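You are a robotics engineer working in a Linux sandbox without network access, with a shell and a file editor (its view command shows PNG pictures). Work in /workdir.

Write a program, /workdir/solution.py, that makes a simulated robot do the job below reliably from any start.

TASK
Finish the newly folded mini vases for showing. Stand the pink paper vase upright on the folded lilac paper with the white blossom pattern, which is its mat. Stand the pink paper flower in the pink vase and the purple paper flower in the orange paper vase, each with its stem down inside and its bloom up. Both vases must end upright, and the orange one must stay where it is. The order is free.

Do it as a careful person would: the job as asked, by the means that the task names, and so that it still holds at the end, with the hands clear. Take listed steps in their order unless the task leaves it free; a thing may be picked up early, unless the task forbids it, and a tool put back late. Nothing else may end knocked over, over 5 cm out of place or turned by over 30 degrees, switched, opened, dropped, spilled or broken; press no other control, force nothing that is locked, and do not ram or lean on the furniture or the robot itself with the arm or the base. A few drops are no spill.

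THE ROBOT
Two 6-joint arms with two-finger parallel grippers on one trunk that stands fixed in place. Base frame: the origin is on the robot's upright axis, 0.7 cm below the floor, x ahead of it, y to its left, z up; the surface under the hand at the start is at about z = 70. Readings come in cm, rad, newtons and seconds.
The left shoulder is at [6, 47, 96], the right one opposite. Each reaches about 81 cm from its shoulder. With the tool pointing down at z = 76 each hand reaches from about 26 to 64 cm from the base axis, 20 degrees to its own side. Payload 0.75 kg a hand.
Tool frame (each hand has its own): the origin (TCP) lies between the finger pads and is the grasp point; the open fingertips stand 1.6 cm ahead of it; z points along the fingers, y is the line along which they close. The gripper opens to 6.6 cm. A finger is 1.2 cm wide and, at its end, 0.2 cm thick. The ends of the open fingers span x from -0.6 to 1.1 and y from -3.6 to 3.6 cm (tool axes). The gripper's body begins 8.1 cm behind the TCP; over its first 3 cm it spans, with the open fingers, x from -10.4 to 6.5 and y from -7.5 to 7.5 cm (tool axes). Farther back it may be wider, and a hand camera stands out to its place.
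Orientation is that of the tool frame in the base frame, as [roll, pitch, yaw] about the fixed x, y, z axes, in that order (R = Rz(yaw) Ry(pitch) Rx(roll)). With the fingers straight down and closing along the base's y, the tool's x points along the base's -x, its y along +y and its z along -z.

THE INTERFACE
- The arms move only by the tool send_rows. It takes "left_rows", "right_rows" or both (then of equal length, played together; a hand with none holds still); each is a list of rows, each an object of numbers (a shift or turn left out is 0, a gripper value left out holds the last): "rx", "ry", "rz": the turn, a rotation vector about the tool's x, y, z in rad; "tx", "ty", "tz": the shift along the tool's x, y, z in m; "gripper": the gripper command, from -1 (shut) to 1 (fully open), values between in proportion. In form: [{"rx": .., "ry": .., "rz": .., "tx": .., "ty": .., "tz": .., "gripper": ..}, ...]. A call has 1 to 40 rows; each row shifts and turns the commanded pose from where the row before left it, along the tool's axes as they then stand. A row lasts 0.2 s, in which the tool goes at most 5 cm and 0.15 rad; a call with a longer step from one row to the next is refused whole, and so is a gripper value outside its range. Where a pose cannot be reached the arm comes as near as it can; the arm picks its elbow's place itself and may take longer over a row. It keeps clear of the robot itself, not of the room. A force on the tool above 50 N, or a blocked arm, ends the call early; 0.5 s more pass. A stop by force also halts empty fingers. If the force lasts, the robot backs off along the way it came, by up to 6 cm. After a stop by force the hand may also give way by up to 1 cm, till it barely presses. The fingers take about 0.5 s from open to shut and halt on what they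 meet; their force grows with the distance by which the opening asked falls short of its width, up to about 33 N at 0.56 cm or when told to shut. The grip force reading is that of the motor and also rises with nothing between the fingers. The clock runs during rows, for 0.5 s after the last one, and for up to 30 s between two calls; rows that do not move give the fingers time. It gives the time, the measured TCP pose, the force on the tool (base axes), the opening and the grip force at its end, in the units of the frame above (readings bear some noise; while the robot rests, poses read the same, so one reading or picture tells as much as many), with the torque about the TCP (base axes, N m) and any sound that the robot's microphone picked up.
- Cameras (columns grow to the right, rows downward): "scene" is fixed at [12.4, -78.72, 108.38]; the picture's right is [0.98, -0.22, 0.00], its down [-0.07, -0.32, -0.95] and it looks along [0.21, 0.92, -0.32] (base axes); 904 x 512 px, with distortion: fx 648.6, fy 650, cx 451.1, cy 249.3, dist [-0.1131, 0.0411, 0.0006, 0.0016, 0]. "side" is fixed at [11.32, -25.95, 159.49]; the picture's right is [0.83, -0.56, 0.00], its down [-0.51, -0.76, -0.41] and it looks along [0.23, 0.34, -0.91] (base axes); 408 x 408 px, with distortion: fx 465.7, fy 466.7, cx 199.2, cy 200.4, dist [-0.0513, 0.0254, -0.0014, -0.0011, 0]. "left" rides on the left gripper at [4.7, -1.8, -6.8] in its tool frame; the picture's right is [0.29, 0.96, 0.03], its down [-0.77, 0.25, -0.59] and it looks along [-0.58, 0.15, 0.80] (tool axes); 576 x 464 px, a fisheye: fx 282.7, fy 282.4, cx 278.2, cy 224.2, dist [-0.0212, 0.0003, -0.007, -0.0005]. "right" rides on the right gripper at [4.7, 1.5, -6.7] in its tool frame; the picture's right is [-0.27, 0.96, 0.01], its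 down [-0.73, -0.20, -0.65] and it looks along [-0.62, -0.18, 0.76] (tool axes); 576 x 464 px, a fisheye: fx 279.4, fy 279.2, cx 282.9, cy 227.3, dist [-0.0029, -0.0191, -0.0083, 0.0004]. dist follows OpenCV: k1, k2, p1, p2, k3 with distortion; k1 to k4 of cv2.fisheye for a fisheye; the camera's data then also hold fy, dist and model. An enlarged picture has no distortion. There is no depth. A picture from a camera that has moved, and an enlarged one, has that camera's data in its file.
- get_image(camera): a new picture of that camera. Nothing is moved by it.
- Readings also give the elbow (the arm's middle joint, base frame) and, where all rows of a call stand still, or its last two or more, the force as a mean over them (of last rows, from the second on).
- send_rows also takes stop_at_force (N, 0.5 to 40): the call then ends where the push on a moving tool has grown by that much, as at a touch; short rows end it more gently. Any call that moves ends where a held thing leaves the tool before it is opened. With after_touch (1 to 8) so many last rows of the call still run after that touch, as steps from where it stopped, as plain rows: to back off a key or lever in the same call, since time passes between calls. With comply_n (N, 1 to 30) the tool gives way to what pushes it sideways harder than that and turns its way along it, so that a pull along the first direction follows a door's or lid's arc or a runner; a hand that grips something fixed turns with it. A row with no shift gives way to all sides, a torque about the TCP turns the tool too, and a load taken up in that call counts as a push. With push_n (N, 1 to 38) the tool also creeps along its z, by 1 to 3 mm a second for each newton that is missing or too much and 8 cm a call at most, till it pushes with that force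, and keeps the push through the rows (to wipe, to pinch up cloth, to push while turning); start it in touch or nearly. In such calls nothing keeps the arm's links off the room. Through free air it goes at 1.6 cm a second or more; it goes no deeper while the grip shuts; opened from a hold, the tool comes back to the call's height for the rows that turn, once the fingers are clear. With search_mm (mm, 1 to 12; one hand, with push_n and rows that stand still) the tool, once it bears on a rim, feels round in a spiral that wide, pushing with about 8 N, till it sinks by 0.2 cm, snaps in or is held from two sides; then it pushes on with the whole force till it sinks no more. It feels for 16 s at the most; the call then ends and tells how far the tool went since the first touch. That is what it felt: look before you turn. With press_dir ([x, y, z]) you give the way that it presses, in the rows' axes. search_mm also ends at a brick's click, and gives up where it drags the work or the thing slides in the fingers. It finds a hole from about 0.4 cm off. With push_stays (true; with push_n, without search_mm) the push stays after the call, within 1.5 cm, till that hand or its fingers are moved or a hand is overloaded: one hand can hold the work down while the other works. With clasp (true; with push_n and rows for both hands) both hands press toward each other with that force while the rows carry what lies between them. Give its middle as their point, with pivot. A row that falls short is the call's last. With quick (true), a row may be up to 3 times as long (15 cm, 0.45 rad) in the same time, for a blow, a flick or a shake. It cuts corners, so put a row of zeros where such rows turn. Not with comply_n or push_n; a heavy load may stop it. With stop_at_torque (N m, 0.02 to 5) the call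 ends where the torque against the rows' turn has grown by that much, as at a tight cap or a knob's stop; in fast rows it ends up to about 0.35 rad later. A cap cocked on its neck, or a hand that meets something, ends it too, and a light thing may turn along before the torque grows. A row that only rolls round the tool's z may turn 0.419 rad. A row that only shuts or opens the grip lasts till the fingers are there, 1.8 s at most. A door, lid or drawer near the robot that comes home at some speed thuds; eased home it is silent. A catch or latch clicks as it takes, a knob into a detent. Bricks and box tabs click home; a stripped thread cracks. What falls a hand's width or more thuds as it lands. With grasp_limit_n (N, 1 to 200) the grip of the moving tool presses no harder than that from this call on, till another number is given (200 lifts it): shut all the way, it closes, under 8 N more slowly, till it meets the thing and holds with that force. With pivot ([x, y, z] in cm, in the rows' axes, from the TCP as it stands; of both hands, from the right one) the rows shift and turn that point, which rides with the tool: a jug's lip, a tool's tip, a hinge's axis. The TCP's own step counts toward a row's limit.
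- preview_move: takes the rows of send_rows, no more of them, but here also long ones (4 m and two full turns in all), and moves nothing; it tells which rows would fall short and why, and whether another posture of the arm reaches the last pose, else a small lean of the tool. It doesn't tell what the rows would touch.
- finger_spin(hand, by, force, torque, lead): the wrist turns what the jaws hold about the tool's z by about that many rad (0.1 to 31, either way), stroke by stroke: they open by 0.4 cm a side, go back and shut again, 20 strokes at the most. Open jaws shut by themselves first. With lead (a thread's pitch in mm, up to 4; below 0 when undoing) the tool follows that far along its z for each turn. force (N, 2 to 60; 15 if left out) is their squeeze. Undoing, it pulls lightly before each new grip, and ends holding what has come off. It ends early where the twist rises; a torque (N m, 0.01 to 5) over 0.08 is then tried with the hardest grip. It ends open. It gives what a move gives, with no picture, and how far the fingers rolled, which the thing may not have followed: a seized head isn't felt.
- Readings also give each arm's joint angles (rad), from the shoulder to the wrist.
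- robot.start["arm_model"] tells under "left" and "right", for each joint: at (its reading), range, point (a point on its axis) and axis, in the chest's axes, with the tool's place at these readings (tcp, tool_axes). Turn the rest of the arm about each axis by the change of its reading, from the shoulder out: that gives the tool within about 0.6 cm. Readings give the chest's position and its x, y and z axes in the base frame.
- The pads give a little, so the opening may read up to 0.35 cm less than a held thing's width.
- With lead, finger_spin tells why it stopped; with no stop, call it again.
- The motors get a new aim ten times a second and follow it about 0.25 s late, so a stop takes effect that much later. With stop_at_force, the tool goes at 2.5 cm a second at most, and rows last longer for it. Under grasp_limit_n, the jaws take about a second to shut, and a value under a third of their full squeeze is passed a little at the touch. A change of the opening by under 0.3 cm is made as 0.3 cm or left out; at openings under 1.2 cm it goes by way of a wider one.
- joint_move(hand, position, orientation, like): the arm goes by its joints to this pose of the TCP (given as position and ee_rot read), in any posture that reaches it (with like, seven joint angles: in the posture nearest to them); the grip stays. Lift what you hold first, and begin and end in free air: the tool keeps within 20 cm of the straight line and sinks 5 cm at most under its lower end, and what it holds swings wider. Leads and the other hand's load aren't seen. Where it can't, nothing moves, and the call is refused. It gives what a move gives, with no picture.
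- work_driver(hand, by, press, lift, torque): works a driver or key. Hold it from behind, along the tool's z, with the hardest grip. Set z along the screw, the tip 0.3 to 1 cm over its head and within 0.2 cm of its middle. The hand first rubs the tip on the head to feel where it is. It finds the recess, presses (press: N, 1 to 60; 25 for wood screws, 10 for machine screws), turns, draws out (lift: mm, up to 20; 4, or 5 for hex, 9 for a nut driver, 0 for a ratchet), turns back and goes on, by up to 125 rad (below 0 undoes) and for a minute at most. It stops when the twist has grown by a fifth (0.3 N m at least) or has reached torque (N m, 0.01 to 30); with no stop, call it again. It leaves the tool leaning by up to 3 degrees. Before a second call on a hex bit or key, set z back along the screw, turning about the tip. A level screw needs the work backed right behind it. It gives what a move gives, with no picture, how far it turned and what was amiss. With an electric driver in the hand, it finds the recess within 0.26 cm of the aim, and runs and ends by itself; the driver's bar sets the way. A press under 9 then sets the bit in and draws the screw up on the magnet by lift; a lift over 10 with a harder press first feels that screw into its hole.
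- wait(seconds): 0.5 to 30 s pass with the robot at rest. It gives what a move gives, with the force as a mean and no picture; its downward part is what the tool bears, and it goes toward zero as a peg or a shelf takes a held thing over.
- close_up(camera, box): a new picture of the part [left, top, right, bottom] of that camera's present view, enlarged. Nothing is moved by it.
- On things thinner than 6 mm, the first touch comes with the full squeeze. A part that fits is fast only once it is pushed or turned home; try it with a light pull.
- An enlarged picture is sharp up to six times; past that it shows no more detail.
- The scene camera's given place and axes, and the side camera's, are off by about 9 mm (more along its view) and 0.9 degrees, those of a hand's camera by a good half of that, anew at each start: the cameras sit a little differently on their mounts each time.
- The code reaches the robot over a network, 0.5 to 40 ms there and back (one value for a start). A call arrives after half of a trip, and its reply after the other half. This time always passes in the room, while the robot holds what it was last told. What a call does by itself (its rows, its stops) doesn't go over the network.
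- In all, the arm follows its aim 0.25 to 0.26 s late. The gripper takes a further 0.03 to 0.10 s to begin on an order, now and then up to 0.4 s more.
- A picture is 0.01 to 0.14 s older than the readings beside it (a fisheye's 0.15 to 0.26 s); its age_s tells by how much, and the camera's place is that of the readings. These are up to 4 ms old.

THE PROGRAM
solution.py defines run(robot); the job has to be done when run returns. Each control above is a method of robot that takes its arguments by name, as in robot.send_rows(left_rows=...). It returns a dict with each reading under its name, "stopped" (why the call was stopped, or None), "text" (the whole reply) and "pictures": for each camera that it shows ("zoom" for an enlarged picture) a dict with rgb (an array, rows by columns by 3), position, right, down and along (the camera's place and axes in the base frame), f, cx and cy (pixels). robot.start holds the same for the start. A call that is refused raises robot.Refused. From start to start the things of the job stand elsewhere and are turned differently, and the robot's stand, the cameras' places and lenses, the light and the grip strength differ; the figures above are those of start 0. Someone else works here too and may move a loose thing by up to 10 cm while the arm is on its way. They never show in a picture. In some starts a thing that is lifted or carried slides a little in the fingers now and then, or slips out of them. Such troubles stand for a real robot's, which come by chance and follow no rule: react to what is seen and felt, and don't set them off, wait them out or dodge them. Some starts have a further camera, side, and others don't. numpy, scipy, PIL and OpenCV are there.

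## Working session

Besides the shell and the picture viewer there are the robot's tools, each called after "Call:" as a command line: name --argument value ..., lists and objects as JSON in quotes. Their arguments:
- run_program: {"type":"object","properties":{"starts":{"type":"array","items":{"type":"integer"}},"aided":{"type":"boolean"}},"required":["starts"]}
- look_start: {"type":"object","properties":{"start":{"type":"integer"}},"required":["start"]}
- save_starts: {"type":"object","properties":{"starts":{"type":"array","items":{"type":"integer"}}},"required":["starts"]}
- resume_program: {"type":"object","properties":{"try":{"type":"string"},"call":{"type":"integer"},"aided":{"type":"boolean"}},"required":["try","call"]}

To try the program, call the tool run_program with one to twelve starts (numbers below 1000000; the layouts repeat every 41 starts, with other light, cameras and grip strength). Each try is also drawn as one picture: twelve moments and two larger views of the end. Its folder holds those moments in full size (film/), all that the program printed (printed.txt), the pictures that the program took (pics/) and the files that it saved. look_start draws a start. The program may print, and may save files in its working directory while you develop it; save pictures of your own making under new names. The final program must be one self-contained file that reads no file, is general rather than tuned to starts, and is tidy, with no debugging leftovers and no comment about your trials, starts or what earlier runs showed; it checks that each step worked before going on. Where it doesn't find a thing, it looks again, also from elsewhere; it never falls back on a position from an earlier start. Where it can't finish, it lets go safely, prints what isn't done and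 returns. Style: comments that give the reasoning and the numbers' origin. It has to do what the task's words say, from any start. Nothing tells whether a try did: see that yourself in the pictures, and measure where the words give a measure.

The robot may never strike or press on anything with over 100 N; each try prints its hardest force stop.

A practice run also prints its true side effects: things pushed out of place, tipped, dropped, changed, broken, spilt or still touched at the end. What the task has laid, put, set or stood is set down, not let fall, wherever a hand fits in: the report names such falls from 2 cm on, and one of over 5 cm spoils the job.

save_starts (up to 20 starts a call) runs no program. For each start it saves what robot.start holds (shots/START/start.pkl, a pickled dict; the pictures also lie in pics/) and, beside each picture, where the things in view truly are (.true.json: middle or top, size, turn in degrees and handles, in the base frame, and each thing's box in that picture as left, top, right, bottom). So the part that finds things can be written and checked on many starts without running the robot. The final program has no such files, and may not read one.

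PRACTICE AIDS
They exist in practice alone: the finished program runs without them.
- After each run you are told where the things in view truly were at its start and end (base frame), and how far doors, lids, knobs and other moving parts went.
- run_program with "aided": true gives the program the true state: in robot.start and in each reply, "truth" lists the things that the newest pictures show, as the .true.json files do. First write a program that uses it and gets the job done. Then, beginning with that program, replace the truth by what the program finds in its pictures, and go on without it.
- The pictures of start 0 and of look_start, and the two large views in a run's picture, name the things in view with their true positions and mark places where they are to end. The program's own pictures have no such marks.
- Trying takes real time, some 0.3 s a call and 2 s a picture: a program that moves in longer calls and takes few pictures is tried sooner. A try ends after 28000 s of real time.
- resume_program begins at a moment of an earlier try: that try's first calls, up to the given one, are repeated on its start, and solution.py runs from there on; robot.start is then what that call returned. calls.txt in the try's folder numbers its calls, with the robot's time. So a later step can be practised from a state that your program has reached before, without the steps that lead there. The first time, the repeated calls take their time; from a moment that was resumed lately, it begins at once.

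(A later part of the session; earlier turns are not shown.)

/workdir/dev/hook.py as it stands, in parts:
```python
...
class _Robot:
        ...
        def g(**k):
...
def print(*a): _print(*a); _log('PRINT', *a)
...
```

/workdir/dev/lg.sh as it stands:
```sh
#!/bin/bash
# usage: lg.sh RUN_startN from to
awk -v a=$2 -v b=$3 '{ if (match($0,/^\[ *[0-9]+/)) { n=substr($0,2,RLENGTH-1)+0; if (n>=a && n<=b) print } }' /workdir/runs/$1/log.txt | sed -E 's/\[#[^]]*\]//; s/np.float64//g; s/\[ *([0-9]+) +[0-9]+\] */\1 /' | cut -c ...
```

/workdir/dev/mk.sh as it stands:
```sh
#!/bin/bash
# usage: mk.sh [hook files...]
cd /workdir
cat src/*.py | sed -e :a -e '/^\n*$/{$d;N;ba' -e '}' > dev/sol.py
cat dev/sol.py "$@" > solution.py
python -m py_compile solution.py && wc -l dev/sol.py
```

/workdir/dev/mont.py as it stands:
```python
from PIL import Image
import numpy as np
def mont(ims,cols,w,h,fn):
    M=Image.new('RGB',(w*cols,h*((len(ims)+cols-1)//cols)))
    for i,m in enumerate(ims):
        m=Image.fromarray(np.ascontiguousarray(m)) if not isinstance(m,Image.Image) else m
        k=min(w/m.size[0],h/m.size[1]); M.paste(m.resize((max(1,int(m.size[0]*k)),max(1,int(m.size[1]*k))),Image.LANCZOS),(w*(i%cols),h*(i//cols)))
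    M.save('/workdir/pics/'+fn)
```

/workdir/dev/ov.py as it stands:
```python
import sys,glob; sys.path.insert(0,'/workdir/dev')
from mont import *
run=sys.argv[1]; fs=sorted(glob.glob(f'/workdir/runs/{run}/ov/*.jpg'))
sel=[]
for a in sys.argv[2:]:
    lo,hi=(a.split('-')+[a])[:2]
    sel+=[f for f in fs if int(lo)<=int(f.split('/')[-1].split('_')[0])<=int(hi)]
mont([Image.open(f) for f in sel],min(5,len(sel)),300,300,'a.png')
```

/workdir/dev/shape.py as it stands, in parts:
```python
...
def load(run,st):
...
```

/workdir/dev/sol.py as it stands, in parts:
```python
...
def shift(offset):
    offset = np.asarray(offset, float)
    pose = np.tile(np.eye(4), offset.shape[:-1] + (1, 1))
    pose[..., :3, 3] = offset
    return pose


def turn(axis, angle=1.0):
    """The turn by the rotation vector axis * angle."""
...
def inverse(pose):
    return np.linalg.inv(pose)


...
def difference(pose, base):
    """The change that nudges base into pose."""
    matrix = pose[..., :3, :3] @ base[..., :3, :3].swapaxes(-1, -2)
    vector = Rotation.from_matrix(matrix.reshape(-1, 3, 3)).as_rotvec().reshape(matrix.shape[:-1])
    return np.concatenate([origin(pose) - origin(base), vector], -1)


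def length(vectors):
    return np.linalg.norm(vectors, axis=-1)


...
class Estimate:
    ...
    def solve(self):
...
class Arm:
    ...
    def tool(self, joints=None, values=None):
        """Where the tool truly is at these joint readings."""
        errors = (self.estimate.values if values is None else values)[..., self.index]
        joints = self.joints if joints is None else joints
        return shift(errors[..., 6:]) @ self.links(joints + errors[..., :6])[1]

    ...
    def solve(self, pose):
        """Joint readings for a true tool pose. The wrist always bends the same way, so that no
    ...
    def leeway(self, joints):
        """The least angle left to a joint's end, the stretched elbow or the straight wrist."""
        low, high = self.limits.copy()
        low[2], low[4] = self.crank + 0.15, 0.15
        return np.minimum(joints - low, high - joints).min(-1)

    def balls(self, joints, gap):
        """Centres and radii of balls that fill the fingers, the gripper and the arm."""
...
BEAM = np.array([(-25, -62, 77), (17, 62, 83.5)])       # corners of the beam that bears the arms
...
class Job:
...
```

```bash
cd /workdir && python dev/ov.py 032_start6 80-83 94-97; grep -n "^\[ 97\|^\[ 83" runs/032_start6/log.txt | cut -c1-120; dev/lg.sh 032_start6 225 390 170 | grep -v "note .*flower\|note orange" | head -50; head -12 runs/032_start8/log.txt | cut -c1-180; sed -n 78,84p runs/032_start8/log.txt | cut -c1-200
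```

```text
40:[ 83    85]   note pink vase held True [#80:0.28/0.96 #81:0.50/0.60 #82:- #83:-] err right:0.1 of 1 at [64.8, -11.6, 
43:[ 97    98]   note pink vase held False [#94:0.28/1.00 #95:0.49/0.59 #96:- #97:-]
233 STOPPED stopped in row 1 (right hand): the held thing left the tool; the commanded pose is now the measured one | clock: 204.4
233 pinch 4.21:0.1 3.96:0.5 4.14:0.1 3.89:1.2 True d -0.06 low 0.93
238 note pink vase held True  err scene:1.5 right:1.3 of 2 at [32.1, -11.8, 82.0] tilt 0 TRUE off [0.6, -0.3, 0.0] tilt 0 tip [-1.36, 1.4, 1.28] z [-0.46, 0.45, -0.76] F 
239 travel right [66.7, -11.0, 82.2] off [-0.4, 0.22, -1.1] q [0.51, 1.1, 0.73, 0.12, 0.69, -0.15]
243 note pink vase held True  err scene:3.6 right:1.7 of 2 at [65.3, -11.5, 81.4] tilt 2 TRUE off [0.6, -0.5, 0.0] tilt 1 tip [-1.4, 1.42, 1.32] z [-0.47, 0.45, -0.76] F 
247 mat True ([65.7, -11.8, 76.9], (16.2), ('TRUE off', [0.3, -0.5, 0.1]))
253 settle 6 calls; off [-0.19, 0.13, -0.22] F [-6.9, -3.3, -4.8]
257 note pink vase held True  err right:0.0 of 1 at [65.5, -11.7, 80.8] tilt 2 TRUE off [0.6, -0.4, -0.1] tilt 0 tip [-1.4, 1.44, 1.35] z [-0.47, 0.47, -0.75] F 1.3
261 mat True ([65.7, -11.9, 76.9], (16.2), ('TRUE off', [0.3, -0.6, 0.1]))
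267 settle 6 calls; off [-0.09, -0.15, -0.31] F [11.8, 6.3, -8.8]
271 travel right [24.2, -31.4, 104.0] off [-0.03, -0.14, -0.03] q [0.61, -0.57, 2.19, 0.14, 1.28, -0.36]
271 SURVEY
283 note pink vase True  err scene:1.1 right:1.4 side:1.1 of 4 at [65.5, -12.1, 79.8] tilt 4 TRUE off [0.6, -0.5, -0.0] tilt 4
291 mat True ([69.0, -16.2, 76.8], (15.5), ('TRUE off', [0.1, -0.3, 0.1]))
291 table 76.65 scale 1.122 clutter 879
291 MOVE the pink vase right OnMat cost 5.3 z [-0.45, 0.45, -0.77] x [0.54, -0.54, -0.64] 0.2s
292 travel right [64.2, -12.6, 86.1] off [-0.46, -0.11, -1.22] q [0.53, 0.87, 1.08, -0.05, 0.52, 0.02]
293 fingers #293:0.86/0.86 [(0.4)]
297 note pink vase True  err scene:0.9 right:0.9 of 2 at [65.5, -12.1, 79.8] tilt 4 TRUE off [0.6, -0.5, 0.0] tilt 4
301 settle 4 calls; off [-0.03, 0.08, -0.08] F [17.3, 12.4, -7.7]
305 note pink vase True  err right:0.3 of 1 at [65.5, -12.0, 79.8] tilt 3 TRUE off [0.6, -0.4, 0.0] tilt 4
310 settle 5 calls; off [0.06, -0.02, -0.0] F [-0.4, -1.0, -7.2]
314 note pink vase True  err right:0.4 of 1 at [65.5, -12.0, 79.8] tilt 3 TRUE off [0.6, -0.4, 0.0] tilt 4
317 settle 3 calls; off [-0.05, 0.06, -0.04] F [-3.2, -1.4, -7.8]
331 pinch 4.34:0.0 4.09:0.0 4.27:0.1 4.02:1.0 True d -0.06 low 1.28
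336 note pink vase held True  err right:0.1 of 1 at [65.4, -12.0, 82.2] tilt 2 TRUE off [0.5, -0.4, 0.0] tilt 3 tip [-1.41, 1.4, 1.45] z [-0.46, 0.45, -0.76] F 1.1
337 travel right [70.1, -18.7, 82.4] off [0.02, -0.03, 0.03] q [0.37, 1.05, 0.79, 0.24, 0.66, -0.33]
341 note pink vase held True  err right:0.7 left:1.2 of 2 at [69.0, -19.4, 82.5] tilt 0 TRUE off [0.5, -0.5, 0.0] tilt 1 tip [-1.39, 1.43, 1.43] z [-0.46, 0.45, -0.77] F 
345 mat True ([69.1, -16.3, 76.9], (16.2), ('TRUE off', [0.2, -0.4, 0.1]))
347 settle 2 calls; off [0.08, -0.03, -0.01] F [31.8, 11.4, -6.6]
351 note pink vase held True  err right:1.0 left:1.8 of 2 at [69.3, -19.6, 81.0] tilt 0 TRUE off [0.5, -0.5, 0.0] tilt 0 tip [-1.38, 1.43, 1.44] z [-0.45, 0.45, -0.77] F 
355 mat True ([69.2, -16.3, 76.9], (16.2), ('TRUE off', [0.3, -0.4, 0.1]))
361 settle 6 calls; off [0.08, 0.18, 0.28] F [32.6, 10.2, -6.9]
365 travel right [24.7, -32.0, 104.0] off [-0.13, -0.44, 0.56] q [0.57, -0.6, 2.19, 0.14, 1.28, -0.36]
365 SURVEY
377 note pink vase True  err scene:0.7 right:1.4 left:1.4 side:0.8 of 4 at [69.6, -19.4, 79.8] tilt 3 TRUE off [0.5, -0.5, 0.0] tilt 2
385 mat True ([69.0, -16.2, 76.9], (16.2), ('TRUE off', [0.1, -0.3, 0.2]))
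385 table 76.67 scale 1.122 clutter 1013
385 MOVE the pink flower right InVase cost 0.3 z [-0.17, 0.0, -0.98] x [-0.98, 0.0, 0.17] 0.0s
386 travel right [49.2, -18.9, 85.5] off [-0.24, 0.2, 0.25] q [0.59, 0.83, 0.96, -0.01, 1.57, -0.44]
387 fingers #387:1.00/1.00 [(0.3)]
[  1     4]   travel right [23.0, -30.1, 104.0] off [-0.14, -0.04, 0.28] q [0.69, -0.6, 2.2, 0.12, 1.25, -0.43]
[  1     4] SURVEY
[  9     4]   note orange vase True [#6:0.99/0.99 #6:0.60/0.60 #7:0.95/0.96 #7:0.86/0.87 #8:0.95/0.99 #8:0.57/0.60 #9:0.99/0.99 #9:0.37/0.37] err scene:0.6 right:0.6 left:0.1 side:
[ 13     4]   note pink vase True [#10:0.94/1.00 #10:0.79/0.84 #11:0.89/0.99 #11:0.69/0.69 #12:0.34/0.99 #12:0.23/0.49 #13:0.97/0.99 #13:0.22/0.22] err scene:0.6 right:0.3 side:0.8
[ 17     4]   note pink flower True [#14:0.95/0.95 #14:0.23/0.23 #15:0.17/0.17 #15:0.09/0.09 #16:0.07/0.17 #16:0.08/0.23 #17:0.82/0.83 #17:0.44/0.44] err scene:0.8 side:1.3 of 2 at
[ 21     4]   note purple flower True [#18:0.89/0.92 #18:0.49/0.49 #19:0.88/0.88 #19:0.36/0.36 #20:0.85/0.88 #20:0.23/0.23 #21:0.93/0.94 #21:0.24/0.24] err scene:0.4 right:1.7 left
[ 21     4]   mat True ([67.7, -37.5, 77.5], np.float64(15.5), ('TRUE off', [-1.0, -0.2, 0.3]))
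[ 21     4]   table 77.28 scale 1.016 clutter 3869
[ 21     4] MOVE the pink vase right OnMat cost 0.0 z [-0.45, 0.45, -0.77] x [0.54, -0.54, -0.64] 0.6s
[ 22    24]   travel right [44.2, -33.5, 86.4] off [-0.06, 0.09, -0.12] q [0.1, 0.59, 1.54, 0.56, 1.48, -2.38]
[ 23    24]   fingers #23:0.59/0.59 [np.float64(1.0)]
[ 27    24]   note pink vase True [#24:0.85/1.00 #25:0.84/1.00 #26:0.43/0.99 #27:0.81/0.99] err scene:0.4 right:0.5 left:0.6 side:0.4 of 4 at [43.4, -32.5, 79.9] tilt 0 TRUE off [-
[219   213] SURVEY
[227   213]   note orange vase True [#224:1.00/1.00 #225:0.97/0.99 #226:0.96/0.99 #227:0.99/0.99] err scene:1.0 right:0.8 left:0.6 side:1.1 of 4 at [44.9, -3.8, 79.7] tilt 0 TRUE off [-0.2, -0.3, -0.1
[231   213]   note pink vase True [#228:0.77/0.77 #229:- #230:- #231:0.66/0.66] err scene:0.9 side:0.9 of 2 at [68.2, -37.3, 79.8] tilt 2 TRUE off [-0.2, -0.3, -0.1] tilt 2
[235   213]   note pink flower planted True [#232:0.86/0.86 #233:0.36/0.95 #234:- #235:0.17/0.28] err scene:0.0 of 2 at [67.9, -37.6, 82.3] tilt 92 TRUE off [-1.0, -1.2, 0.4] tilt 83
[239   213]   note purple flower True [#236:0.86/0.86 #237:0.88/0.88 #238:0.89/0.92 #239:0.93/0.93] err scene:0.8 right:1.0 left:0.6 side:1.6 of 4 at [35.2, -11.9, 77.5] tilt 0 TRUE off [-0.3, -0.2, -
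[239   213]   mat True ([68.1, -37.5, 77.1], np.float64(16.2), ('TRUE off', [-0.6, -0.2, -0.1]))
[239   213]   table 76.95 scale 1.022 clutter 5483
```

View /workdir/pics/a.png

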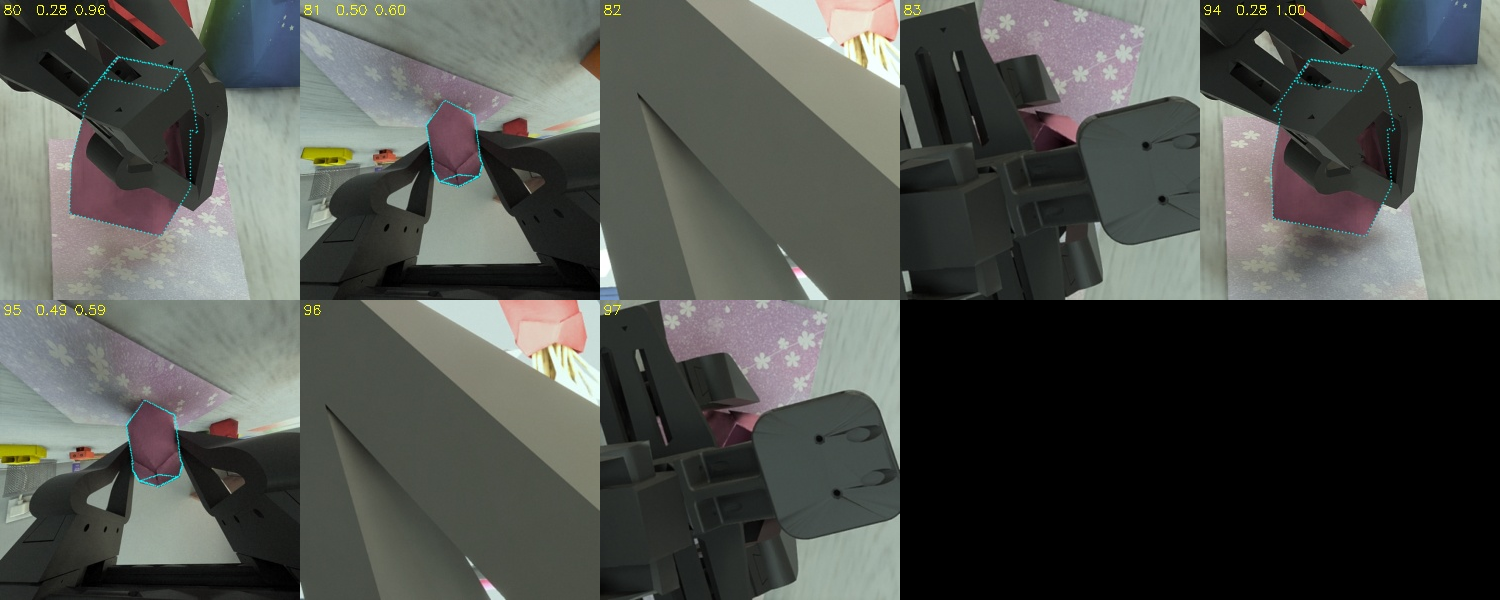

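```bash
cd /workdir && python - <<'E'
import pickle,numpy as np
np.set_printoptions(linewidth=200,suppress=True,precision=1)
mv=pickle.load(open('runs/032_start6/mv.pkl','rb'))
for name,n,q0,a0,goal,aim,q in mv:
    if 248<=n<=268: print(n,'want',(goal-q0)*1e3,'lead',(aim-goal)*1e3,'short',(goal-q)*1e3)
E
for s in 1 5 10 7 9 12 13 14; do echo == $s; awk '/MOVE the pink flower/{exit} {print}' runs/032_start$s/log.txt | grep -E "settle|mat |pink vase" | tail -6 | sed -E 's/\[#[^]]*\]//; s/np.float64//g; s/\[ *([0-9]+) +[0-9]+\] */\1 /; s/err.* at/at/; s/ tip.*//; s/ F \[.*//' | tr '\n' '|'; echo; done
```

```text
248 want [  0.5  -7.6  41.6 -47.2 -67.6  54.2] lead [  2.1 -24.9   4.7  -4.3  -5.9   7. ] short [ -3.5  -3.6  15.6  -7.2 -13.6  -2.8]
249 want [ -3.5  -3.6  15.6  -7.2 -13.6  -2.8] lead [ -4.1 -27.4  11.7  -6.5  -8.9   2. ] short [-1.5 -3.6  4.6 -1.2 -6.6  3.2]
250 want [ 0.  -3.6  4.6  0.  -6.6  3.2] lead [ -5.6 -29.9  14.9  -7.7 -10.9   6.1] short [ 0.  -3.6 -0.4  1.  -2.6 -1.8]
251 want [ 0.  -3.6  0.   0.  -2.6 -1.8] lead [ -5.6 -32.4  14.6  -6.7 -11.7   3. ] short [ 0.  -3.6  0.   0.  -2.6 -1.8]
252 want [ 0.  -3.6  0.   0.  -2.6 -1.8] lead [ -5.6 -34.9  14.6  -6.7 -12.4   2.4] short [ 0.  -2.6 -7.  -8.   2.4  3.2]
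253 want [ 0.  -2.6 -7.4 -8.2  2.4  3.2] lead [ -5.6 -36.7   3.2  -6.8  -3.3   5.6] short [  0.   -5.6   8.6  -8.2 -13.6   3.2]
262 want [  2.3   3.2  32.7 -41.3 -62.3  35.6] lead [ 2.1  9.7  4.7 -4.3 -5.9  7. ] short [ -4.7 -10.8  14.7  -1.3 -11.3  -7.4]
263 want [ -4.7 -10.8  14.7   0.  -11.3  -7.4] lead [ -4.1 -24.9  11.7  -5.6  -8.9   2. ] short [-4.7 -8.8  7.7 -2.  -6.3 -7.4]
264 want [-4.7 -8.8  7.7 -3.3 -6.3 -7.4] lead [ -7.4 -31.   17.1  -4.7 -10.8  -0.2] short [ 0.3 -5.8 -4.3 -5.3  0.7  1.6]
265 want [ 0.  -5.8 -4.3 -5.3  0.   1.6] lead [ -7.  -35.1   3.2  -6.3 -10.1   4.7] short [  2.   -7.8   9.7 -12.3 -10.    6.6]
266 want [  2.3  -7.8   9.7 -12.3  -9.3   6.6] lead [ -1.1 -40.5  14.1  -9.3 -10.6   6.7] short [-1.7 -5.8  0.7 -6.3 -2.3 -0.4]
267 want [-1.7 -5.8  0.  -6.3 -2.3  0. ] lead [ -7.1 -44.6  14.7 -11.2 -11.3   6.3] short [ 0.3 -1.8 -5.   5.7 -0.3 -7. ]
== 1
83 settle 6 calls; off [0.07, -0.12, -0.07]|87 note pink vase held True  at [55.5, -4.5, 76.5] tilt 0 TRUE off [0.3, -0.4, 0.6] tilt 0|91 mat True ([55.4, -4.6, 72.6], (14.8), ('TRUE off', [-0.1, -0.5, 0.5]))|96 settle 5 calls; off [0.08, -0.07, -0.03]|113 note pink vase True  at [55.5, -4.6, 75.1] tilt 3 TRUE off [0.2, -0.3, 0.4] tilt 2|121 mat True ([55.7, -4.4, 72.5], (15.5), ('TRUE off', [-0.4, -0.3, 0.5]))|
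== 5
82 settle 3 calls; off [-0.06, 0.06, -0.01]|86 note pink vase held True  at [52.8, -6.4, 73.3] tilt 0 TRUE off [-0.1, 0.3, -0.2] tilt 1|90 mat True ([53.1, -6.2, 69.8], (14.1), ('TRUE off', [-0.2, 0.4, 0.2]))|91 settle 1 calls; off [0.04, -0.1, 0.04]|108 note pink vase True  at [53.1, -6.2, 72.2] tilt 3 TRUE off [-0.1, 0.2, 0.2] tilt 2|116 mat True ([52.8, -6.4, 69.8], (14.8), ('TRUE off', [-0.5, 0.2, 0.2]))|
== 10
86 settle 6 calls; off [0.05, -0.03, -0.11]|90 note pink vase held True  at [69.7, -23.9, 84.0] tilt 0 TRUE off [-0.2, 0.4, -0.1] tilt 0|94 mat True ([69.6, -23.8, 80.1], (16.9), ('TRUE off', [-0.8, 0.8, -0.1]))|100 settle 6 calls; off [-0.25, -0.0, -0.41]|117 note pink vase True  at [69.1, -23.9, 83.0] tilt 2 TRUE off [-0.3, 0.4, -0.0] tilt 2|125 mat True ([69.3, -22.7, 80.2], (16.9), ('TRUE off', [-0.8, 0.7, -0.0]))|
== 7
73 settle 2 calls; off [0.04, 0.04, -0.07]|77 note pink vase held True  at [53.4, -3.6, 74.8] tilt 0 TRUE off [-0.3, -0.0, -0.1] tilt 0|81 mat True ([53.4, -3.5, 71.2], (14.8), ('TRUE off', [-0.5, 0.1, 0.1]))|87 settle 6 calls; off [-0.16, -0.19, -0.23]|104 note pink vase True  at [53.4, -3.7, 73.7] tilt 3 TRUE off [-0.2, -0.0, -0.0] tilt 2|112 mat True ([53.5, -3.5, 71.1], (14.8), ('TRUE off', [-0.4, 0.2, 0.1]))|
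== 9
115 settle 8 calls; off [-0.01, 0.03, -0.16]|119 note pink vase held True  at [50.3, -8.1, 73.8] tilt 0 TRUE off [0.3, -0.6, 0.3] tilt 1|123 mat True ([50.1, -8.0, 70.3], (14.8), ('TRUE off', [-0.1, -0.6, 0.5]))|126 settle 3 calls; off [0.03, 0.01, -0.04]|143 note pink vase True  at [50.1, -7.8, 72.6] tilt 3 TRUE off [0.2, -0.5, 0.3] tilt 2|151 mat True ([50.1, -8.0, 70.2], (14.8), ('TRUE off', [-0.1, -0.6, 0.4]))|
== 12
91 settle 6 calls; off [0.09, -0.24, -0.14]|95 note pink vase held True  at [54.7, -4.6, 76.3] tilt 0 TRUE off [0.4, 0.5, 0.1] tilt 1|99 mat True ([54.5, -4.5, 72.6], (15.5), ('TRUE off', [0.1, 0.3, 0.1]))|105 settle 6 calls; off [-0.08, 0.06, 0.07]|122 note pink vase True  at [54.6, -4.5, 75.2] tilt 4 TRUE off [0.3, 0.4, 0.1] tilt 3|130 mat True ([54.4, -4.2, 72.6], (15.5), ('TRUE off', [0.0, 0.4, 0.2]))|
== 13
74 settle 6 calls; off [0.08, 0.05, 0.06]|78 note pink vase held True  at [50.2, -20.1, 73.4] tilt 1 TRUE off [-0.1, -0.4, -0.0] tilt 1|82 mat True ([50.2, -20.1, 69.5], (14.1), ('TRUE off', [-0.3, -0.2, 0.2]))|85 settle 3 calls; off [0.03, 0.07, 0.09]|102 note pink vase True  at [50.5, -20.1, 72.2] tilt 3 TRUE off [0.0, -0.2, 0.1] tilt 3|110 mat True ([50.4, -19.7, 69.5], (14.1), ('TRUE off', [-0.1, 0.3, 0.2]))|
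== 14
90 settle 3 calls; off [0.08, 0.05, 0.05]|94 note pink vase held True  at [55.0, -8.4, 75.6] tilt 1 TRUE off [-0.1, 0.3, 0.0] tilt 1|98 mat True ([54.9, -8.3, 71.7], (14.1), ('TRUE off', [-0.3, 0.6, 0.3]))|104 settle 6 calls; off [-0.15, 0.0, -0.12]|121 note pink vase True  at [54.7, -8.4, 74.3] tilt 2 TRUE off [-0.2, 0.2, 0.2] tilt 2|129 mat True ([54.7, -8.5, 71.7], (14.8), ('TRUE off', [-0.5, 0.4, 0.3]))|
```

```bash
cd /workdir && cat > dev/lag.py <<'E'
import pickle,numpy as np,glob,itertools
np.set_printoptions(linewidth=200,suppress=True,precision=1)
seqs=[]
for f in sorted(glob.glob('runs/03[12]_start*/mv.pkl')):
    mv=pickle.load(open(f,'rb'))
    for nm in ('left','right'):
        s=[m for m in mv if m[0]==nm]
        if len(s)>20: seqs.append((f[5:16],nm,s))
def ev(same,cross,clip=0.01):
    errs=[[] for _ in range(6)]
    for _,_,s in seqs:
        lag=np.array([[-2,-26,-3,-3,-3,-4],[2,8,8,3,3,4]])/1000
        for name,n,q0,a0,goal,aim,q in s:
            for j in range(6):
                if goal[j]==q0[j]: continue
                d=int(goal[j]>q0[j]); sg=2*d-1
                obs=aim[j]-q[j]; e=obs-lag[d,j]
                moved=sg*(q[j]-q0[j])>0.001
                if not moved and sg*e<0: continue
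                if moved and abs(goal-q0).max()<0.15: errs[j].append(e)
                e=np.clip(e,-clip,clip); lag[d,j]+=same*e; lag[1-d,j]+=cross*e
    return np.array([np.mean(np.abs(e)) for e in errs])*1e3
for same,cross in [(0,0),(.3,0),(.7,0),(.3,.15),(.3,.3),(.5,.2),(.5,.4),(.7,.3),(.7,.5),(.7,.7),(.9,.6),(1,.8),(.15,0),(.15,.1)]: print(same,cross,ev(same,cross))
for f,nm,s in seqs[:40]:
    o=[]
    for j in range(6):
        up=[m[5][j]-m[6][j] for m in s if m[4][j]>m[2][j] and m[6][j]>m[2][j]+.001 and abs(m[4]-m[2]).max()<.15]; dn=[m[5][j]-m[6][j] for m in s if m[4][j]<m[2][j] and m[6][j]<m[2][j]-.001 and abs(m[4]-m[2]).max()<.15]
        o.append(f"{(np.median(up)+np.median(dn))*500:.0f}±{(np.median(up)-np.median(dn))*500:.1f}")
    print(f,nm[0],len(s),*o)
E
python dev/lag.py
```

```text
0 0 [2.4 8.6 6.4 7.9 5.9 6.2]
0.3 0 [1.8 3.5 3.7 4.5 3.7 4.5]
0.7 0 [1.7 3.2 3.9 4.4 3.8 4.9]
0.3 0.15 [1.7 3.5 3.5 4.2 3.6 4.4]
0.3 0.3 [1.6 4.4 3.7 4.1 3.6 4.6]
0.5 0.2 [1.6 3.3 3.6 4.2 3.6 4.6]
0.5 0.4 [1.6 3.6 3.6 4.1 3.6 4.5]
0.7 0.3 [1.7 3.4 3.8 4.3 3.7 4.8]
0.7 0.5 [1.6 3.6 3.7 4.2 3.7 4.8]
0.7 0.7 [1.6 4.4 3.9 4.4 3.8 5.2]
0.9 0.6 [1.8 3.7 4.  4.4 3.9 5.1]
1 0.8 [1.8 3.9 4.1 4.5 4.1 5.2]
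0.15 0 [1.9 4.1 3.9 4.8 4.  4.7]
0.15 0.1 [1.8 4.  3.7 4.4 3.9 4.5]
031_start0/ l 50 2±3.2 -21±21.5 -1±3.4 7±2.9 -2±3.9 -0±2.0
031_start0/ r 45 -0±2.4 -7±18.3 -2±2.7 1±4.9 -2±5.3 0±5.2
031_start2/ l 38 -1±1.8 -16±18.1 9±8.3 4±1.5 -1±10.8 -5±7.0
031_start2/ r 80 -1±2.2 -4±19.9 -5±4.3 -6±4.0 6±3.0 3±3.3
031_start3/ l 48 -0±1.9 -15±18.3 9±2.8 -12±0.8 -5±4.4 11±2.2
031_start3/ r 70 2±0.6 -8±22.1 -1±7.7 -2±6.0 -2±2.8 -1±3.9
032_start1/ l 39 4±2.6 -7±20.2 1±8.4 0±3.2 2±3.0 0±2.2
032_start1/ r 54 -1±0.9 -9±20.7 3±4.9 2±2.1 -3±3.8 -1±3.1
032_start10 r 103 1±2.5 -11±20.0 1±8.4 -1±3.0 -2±4.5 1±3.0
032_start11 l 480 1±2.1 2±16.4 -7±4.7 -0±4.9 4±2.8 1±3.0
032_start12 l 54 0±3.1 -15±17.4 1±5.9 -10±3.1 -1±5.1 5±2.9
032_start12 r 62 -0±2.2 -10±21.8 -0±7.2 -4±5.0 -0±2.6 1±2.1
032_start13 l 36 -0±2.5 -12±23.1 2±7.3 2±3.3 -5±3.2 -0±1.7
032_start13 r 49 0±2.7 -8±19.4 4±5.7 -4±5.9 -2±4.0 1±2.3
032_start14 l 30 2±3.2 -20±18.4 10±5.1 -5±7.1 -1±9.9 9±9.0
032_start14 r 53 -1±1.0 -10±21.6 0±6.8 0±3.0 -4±5.1 2±3.6
032_start4/ l 75 -3±2.9 1±19.2 -3±5.5 -0±1.2 3±3.0 1±1.8
032_start4/ r 104 4±2.6 -5±20.7 5±4.6 11±9.0 4±5.7 -9±2.7
032_start5/ l 32 0±1.5 -13±16.0 1±8.0 -11±-1.4 5±7.4 4±2.0
032_start5/ r 49 2±1.6 -9±17.3 1±5.1 -1±4.6 -0±4.1 1±5.1
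032_start6/ l 40 -1±1.2 -25±21.6 7±4.2 -8±2.2 -1±10.3 5±5.4
032_start6/ r 151 -3±2.2 -21±20.0 11±5.3 -6±1.3 -5±7.9 4±2.1
032_start7/ l 43 -2±2.8 -17±20.0 7±5.2 1±2.1 -2±7.4 -4±1.3
032_start7/ r 113 0±2.8 -4±17.6 0±7.4 -2±3.8 -2±6.0 4±4.1
032_start8/ r 67 2±1.7 -11±19.8 -2±5.2 -3±5.7 -2±2.7 2±4.3
032_start9/ l 32 -5±2.5 -20±17.0 -5±9.4 -9±3.0 -3±3.6 1±3.5
032_start9/ r 164 -2±1.9 -5±20.3 6±4.1 -4±2.1 -7±3.7 2±2.1
```

```bash
cd /workdir && grep -E "MOVE|TEXT|travel|PRINT|REFUSED" runs/032_start4/log.txt | sed -E 's/\[ *([0-9]+) +[0-9]+\] */\1 /' | cut -c1-330 | sed -n 8,34p; grep -l preview dev/*.py; grep -rh "preview" runs/*/printed.txt | head -3 | cut -c1-400
```

```text
138 MOVE the pink flower right OnTable cost 3.1 z [0.42, 0.0, -0.91] x [-0.91, 0.0, -0.42] 0.5s
139 travel right [26.2, -25.7, 79.9] off [0.24, 0.39, 0.52] q [0.53, 0.21, 2.38, 0.77, 0.66, -2.12]
285 PRINT Setback: the pink flower does not come up with the hand.
286 travel right [29.7, -50.9, 104.0] off [-0.26, 0.59, -0.07] q [-0.38, -0.33, 2.02, 0.3, 1.61, -2.0]
306 PRINT Setback: no hand can take the pink vase to its place.
326 MOVE the pink flower right InVase cost 5.4 z [0.0, 0.0, -1.0] x [-1.0, 0.0, -0.0] 0.1s
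328 travel right [25.1, -22.8, 79.8] off [-0.07, -0.22, -0.25] q [0.9, 0.25, 2.25, -0.01, 0.69, -1.02]
335 TEXT ["right hand out of reach, approached as far as the arm can: row 13 (row 13: the arm would meet the robot's body; short by 0.4 cm and 0.0 rad)"]
339 PRINT Setback: the right arm did not get where it was sent.
340 travel right [29.7, -50.8, 104.0] off [0.22, 0.4, -0.49] q [-0.37, -0.29, 2.0, 0.3, 1.62, -2.01]
360 PRINT Setback: no hand can take the pink vase to its place.
380 MOVE the pink flower right InVase cost 6.7 z [0.0, 0.0, -1.0] x [-1.0, 0.0, -0.0] 0.1s
382 travel right [25.1, -22.8, 79.8] off [-0.79, -0.22, -1.01] q [0.9, 0.27, 2.26, 0.02, 0.68, -1.05]
389 TEXT ["right hand out of reach, approached as far as the arm can: row 12 (row 12: the arm would meet the robot's body; short by 0.9 cm and 0.017 rad)"]
390 TEXT ["right hand out of reach, approached as far as the arm can: row 1 (row 1: the arm would meet the robot's body; short by 0.4 cm and 0.017 rad)"]
391 PRINT Setback: the right arm did not get where it was sent.
392 travel right [29.7, -50.8, 104.0] off [0.44, 0.15, -0.16] q [-0.38, -0.29, 1.99, 0.3, 1.62, -2.0]
412 PRINT Setback: no hand can take the pink vase to its place.
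432 MOVE the pink flower right InVase cost 8.1 z [0.0, 0.0, -1.0] x [-1.0, 0.0, -0.0] 0.1s
434 travel right [25.1, -22.8, 79.8] off [-0.12, -0.33, -0.57] q [0.89, 0.26, 2.25, 0.0, 0.69, -1.04]
441 TEXT ["right hand out of reach, approached as far as the arm can: row 12 (row 12: the arm would meet the robot's body; short by 0.3 cm and 0.0 rad)"]
446 PRINT Setback: the right arm did not get where it was sent.
447 travel right [29.7, -50.8, 104.0] off [0.13, 0.12, -0.82] q [-0.39, -0.29, 2.01, 0.3, 1.61, -2.02]
467 PRINT Setback: no hand can take the pink vase to its place.
487 MOVE the pink flower right InVase cost 9.6 z [0.0, 0.0, -1.0] x [-1.0, 0.0, -0.0] 0.0s
489 travel right [25.1, -22.8, 79.8] off [0.08, 0.29, -0.82] q [0.9, 0.27, 2.24, -0.01, 0.66, -1.03]
496 TEXT ["right hand out of reach, approached as far as the arm can: row 9 (row 9: the arm would meet the robot's body; short by 0.4 cm and 0.0 rad)"]
```

View /workdir/shots/4/pics/000_scene.png

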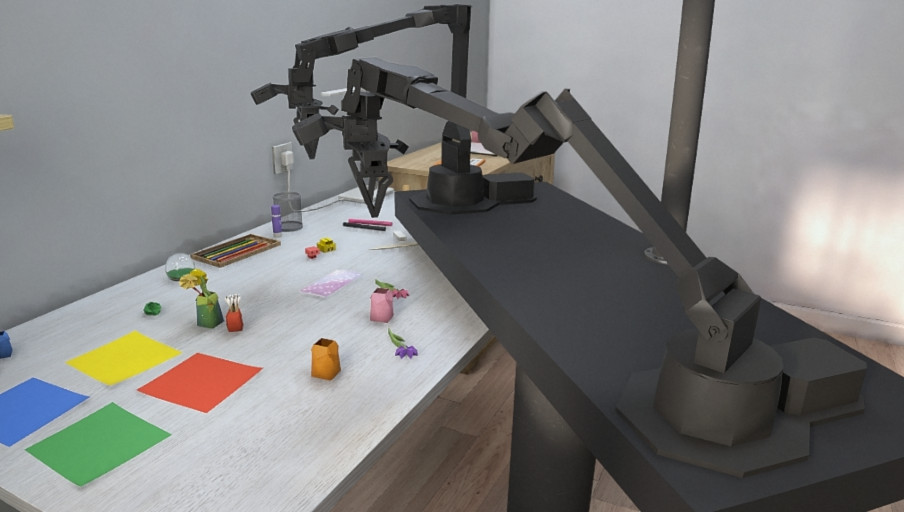

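```bash
cd /workdir && cat > dev/exp11.py <<'E'

def run(robot):
    import pickle
    job = Job(robot); rng = np.random.default_rng(0); out = []
    for arm in job.arms:
        n = 0
        while n < 150:
            T = shift((rng.uniform(18, 32), rng.uniform(-35, 35), rng.uniform(69, 82))) @ turn(Z, rng.uniform(0, 6.28)) @ turn(Y, np.pi + rng.uniform(-.8, .8))
            q = arm.solve(T)
            if arm.leeway(q) < 0.1: continue
            c, r = arm.balls(q, arm.gap); g = length(c - c.clip(*BEAM)) - r
            if not -1.5 < g.min() < 4: continue
            ch = difference(inverse(arm.tool()) @ T, np.eye(4))
            row = dict(zip(("tx", "ty", "tz", "rx", "ry", "rz"), map(float, (*ch[:3] / 100, *ch[3:]))))
            rep = robot.preview_move(**{arm.name + '_rows': [row]})
            if n < 3 and arm.name == 'left': print({k: v for k, v in rep.items() if k != 'pictures'})
            out.append((arm.name, T, q, g, rep['text'])); n += 1
    pickle.dump(out, open('out.pkl', 'wb'))
E
dev/mk.sh dev/exp11.py
```

```text
1519 dev/sol.py
```

Call:
run_program --starts '[4]' --aided true

```text
start 4: the program ran to its end; ended at 11 s after 300 calls; force stops 0; side effects: pink vase lies mostly off the cloth; picture: runs/035_start4/film.png
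truly, at the start (base frame, cm): pink paper vase middle [31.0, -14.5, 73.8], turned -122.0 degrees; lilac blossom paper middle [37.9, -34.6, 71.1], its own corners [[45.2, -31.8, 71.0], [35.5, -42.1, 71.0], [35.5, -42.1, 71.0], [45.2, -31.7, 71.0]], 51% lying open; purple paper flower middle [30.4, -2.6, 71.6], turned 98.0 degrees; orange paper vase top [44.1, 3.6, 71.2], turned -128.0 degrees; pink paper flower middle [26.5, -27.0, 71.6], turned 113.0 degrees; pink paper vase top [31.0, -14.5, 71.2], turned -122.0 degrees; orange paper vase middle [44.1, 3.6, 73.8], turned -128.0 degrees; red paper cube figure middle [39.8, -51.8, 72.1], turned -134.0 degrees; yellow paper cube figure middle [35.9, -56.5, 72.3], turned -4.0 degrees; red pencil middle [54.9, -57.9, 71.6], turned -140.0 degrees; glue stick cap middle [46.8, -70.3, 78.2], turned -100.0 degrees; orange pencil middle [55.6, -59.3, 71.6], turned -140.0 degrees; cotton swab middle [57.6, -16.2, 74.4], turned -164.0 degrees; cotton swab middle [57.7, -16.5, 74.4], turned -46.0 degrees; cotton swab middle [58.3, -16.2, 74.4], turned -51.0 degrees; blue pencil middle [57.1, -60.1, 71.6], turned -140.0 degrees
truly, at the end (base frame, cm): pink paper vase middle [31.0, -14.5, 73.8], turned -122.0 degrees; lilac blossom paper middle [37.9, -34.6, 71.1], its own corners [[45.2, -31.8, 71.0], [35.5, -42.1, 71.0], [35.5, -42.1, 71.0], [45.2, -31.7, 71.0]], 51% lying open; purple paper flower middle [30.4, -2.6, 71.6], turned 98.0 degrees; orange paper vase top [44.1, 3.6, 71.2], turned -128.0 degrees; pink paper flower middle [26.5, -27.0, 71.6], turned 113.0 degrees; pink paper vase top [31.0, -14.5, 71.2], turned -122.0 degrees; orange paper vase middle [44.1, 3.6, 73.8], turned -128.0 degrees; red paper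 cube figure middle [39.8, -51.8, 72.1], turned -134.0 degrees; yellow paper cube figure middle [35.9, -56.5, 72.3], turned -4.0 degrees; red pencil middle [54.9, -57.9, 71.6], turned -140.0 degrees; glue stick cap middle [46.8, -70.3, 78.2], turned -100.0 degrees; orange pencil middle [55.6, -59.3, 71.6], turned -140.0 degrees; cotton swab middle [57.6, -16.2, 74.4], turned -164.0 degrees; cotton swab middle [57.7, -16.5, 74.4], turned -46.0 degrees; cotton swab middle [58.3, -16.2, 74.4], turned -51.0 degrees; blue pencil middle [57.1, -60.1, 71.6], turned -140.0 degrees
 pencil', 'centre': [57.1, -60.1, 71.6], 'size': [16.5, 0.8, 0.7], 'yaw': -140.0, 'tilt': 0, 'foot_top_z': [71.3, 71.9]}]}
{'stopped': None, 'text': 'every row is in reach', 'every row is in reach': '', 'truth': [{'name': 'pink paper vase', 'centre': [31.0, -14.5, 73.8], 'size': [4.6, 4.6, 5.6], 'yaw': -122.0, 'tilt': 0, 'foot_top_z': [71.0, 76.6]}, {'name': 'lilac blossom paper', 'centre': [37.9, -34.6, 71.1], 'corners': [[35.5, -42.1, 71.0], [45.2, -31.8, 71.0], [40.0, -26.9, 71.2], [30.4, -37.3, 71.2]], 'top_z': 71.4, 'own_corners': [[45.2, -31.8, 71.0], [35.5, -42.1, 71.0], [35.5, -42.1, 71.0], [45.2, -31.7, 71.0]], 'lies_open': 0.51}, {'name': 'purple paper flower', 'centre': [30.4, -2.6, 71.6], 'size': [10.6, 4.0, 1.2], 'yaw': 98.0, 'tilt': 0, 'foot_top_z': [71.0, 72.2]}, {'name': 'orange paper vase', 'top': [44.1, 3.6, 71.2], 'size': [2.2, 2.2], 'yaw': -128.0}, {'name': 'pink paper flower', 'centre': [26.5, -27.0, 71.6], 'size': [10.6, 4.0, 1.2], 'yaw': 113.0, 'tilt': 0, 'foot_top_z': [71.0, 72.2]}, {'name': 'pink paper vase', 'top': [31.0, -14.5, 71.2], 'size': [2.2, 2.2], 'yaw': -122.0}, {'name': 'orange paper vase', 'centre': [44.1, 3.6, 73.8], 'size': [4.6, 4.6, 5.6], 'yaw': -128.0, 'tilt':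 0, 'foot_top_z': [71.0, 76.6]}, {'name': 'red paper cube figure', 'centre': [39.8, -51.8, 72.1], 'size': [3.3, 3.3, 2.2], 'yaw': -134.0, 'tilt': 0, 'foot_top_z': [71.0, 73.2]}, {'name': 'yellow paper cube figure', 'centre': [35.9, -56.5, 72.3], 'size': [4.6, 4.7, 2.7], 'yaw': -4.0, 'tilt': 180, 'foot_top_z': [71.0, 73.6]}, {'name': 'red pencil', 'centre': [54.9, -57.9, 71.6], 'size': [16.5, 0.8, 0.7], 'yaw': -140.0, 'tilt': 0, 'foot_top_z': [71.3, 71.9]}, {'name': 'glue stick cap', 'centre': [46.8, -70.3, 78.2], 'size': [2.3, 2.3, 2.2], 'yaw': -100.0, 'tilt': 0, 'foot_top_z': [77.1, 79.3]}, {'name': 'orange pencil', 'centre': [55.6, -59.3, 71.6], 'size': [16.5, 0.8, 0.7], 'yaw': -140.0, 'tilt': 0, 'foot_top_z': [71.3, 71.9]}, {'name': 'cotton swab', 'centre': [57.6, -16.2, 74.4], 'size': [0.4, 0.4, 6.6], 'yaw': -164.0, 'tilt': 15, 'foot_top_z': [71.1, 77.6]}, {'name': 'cotton swab', 'centre': [57.7, -16.5, 74.4], 'size': [0.4, 0.4, 6.6], 'yaw': -46.0, 'tilt': 15, 'foot_top_z': [71.1, 77.6]}, {'name': 'cotton swab', 'centre': [58.3, -16.2, 74.4], 'size': [0.4, 0.4, 6.6], 'yaw': -51.0, 'tilt': 13, 'foot_top_z': [71.1, 77.7]}, {'name': 'blue pencil', 'centre': [57.1, -60.1, 71.6], 'size': [16.5, 0.8, 0.7], 'yaw': -140.0, 'tilt': 0, 'foot_top_z': [71.3, 71.9]}]}
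```

```bash
cd /workdir && python - <<'E'
import pickle,numpy as np,re
o=pickle.load(open('runs/035_start4/out.pkl','rb'))
bad=np.array(["robot's body" in t[4] for t in o]); ok=np.array(['every row' in t[4] for t in o])
print(bad.sum(),ok.sum(),len(o)); print([t[4][:500] for t in o if "body" in t[4]][0]); print([t[4][:300] for t,b,k in zip(o,bad,ok) if not b and not k][:2])
G=np.array([t[3] for t in o]); m=G.min(1); w=G.argmin(1)
for i in sorted(set(w//2)):
    s=w//2==i
    print(i,'bad',np.sort(m[s&bad]).round(1)[-6:],'ok',np.sort(m[s&ok]).round(1)[:6])
E
```

```text
86 169 300
left hand would fall short: row 1 (row 1: the arm would meet the robot's body; short by 0.6 cm and 0.0 rad; no clear posture reaches the last pose from here; it does with the tool turned by [-0.122, 0.227, -0.052] rad about the base axes)
['left hand would fall short: row 1 (row 1: joint 6 at its end (1 is at the shoulder); short by 10.7 cm and 1.187 rad; another posture of the arm reaches the last pose)', 'left hand would fall short: row 1 (row 1: joint 6 at its end (1 is at the shoulder); short by 8.5 cm and 0.942 rad; no clear posture reaches the last pose from here; it does with the tool turned by [-0.192, 0.471, -0.07] rad about the base axes)']
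0 bad [-0.6 -0.3] ok [0.6 3.5]
1 bad [-1.1 -0.9 -0.7 -0.7 -0.7 -0.3] ok [0.8 1.5]
2 bad [-1.1 -0.3] ok [0.2 0.6 0.8 0.8 1.4 1.7]
3 bad [-1.1 -1.1 -0.9 -0.6 -0.2] ok [-0.   0.2  0.5  0.7  1.5  1.6]
4 bad [-1.5 -1.3 -0.3  0.2] ok [0.8 0.9 1.3 3.  3.1 3.3]
5 bad [-1.2 -1.2 -1.1 -1.  -0.7 -0.6] ok [0.2 0.2 0.3 0.4 0.8 1. ]
6 bad [-0.2 -0.1 -0.1  0.   0.   0.2] ok [-0.2 -0.   0.1  0.1  0.2  0.3]
7 bad [0.2] ok []
9 bad [-1.4 -1.3 -1.  -0.9 -0.8] ok [-0.6 -0.3 -0.1 -0.1 -0.1 -0.1]
10 bad [-0.7 -0.7 -0.6 -0.2 -0.2 -0.2] ok [-0.1  0.5  1.3  1.4  1.7  2.1]
13 bad [-1.3 -0.8] ok [0.6 0.8 2.6]
```

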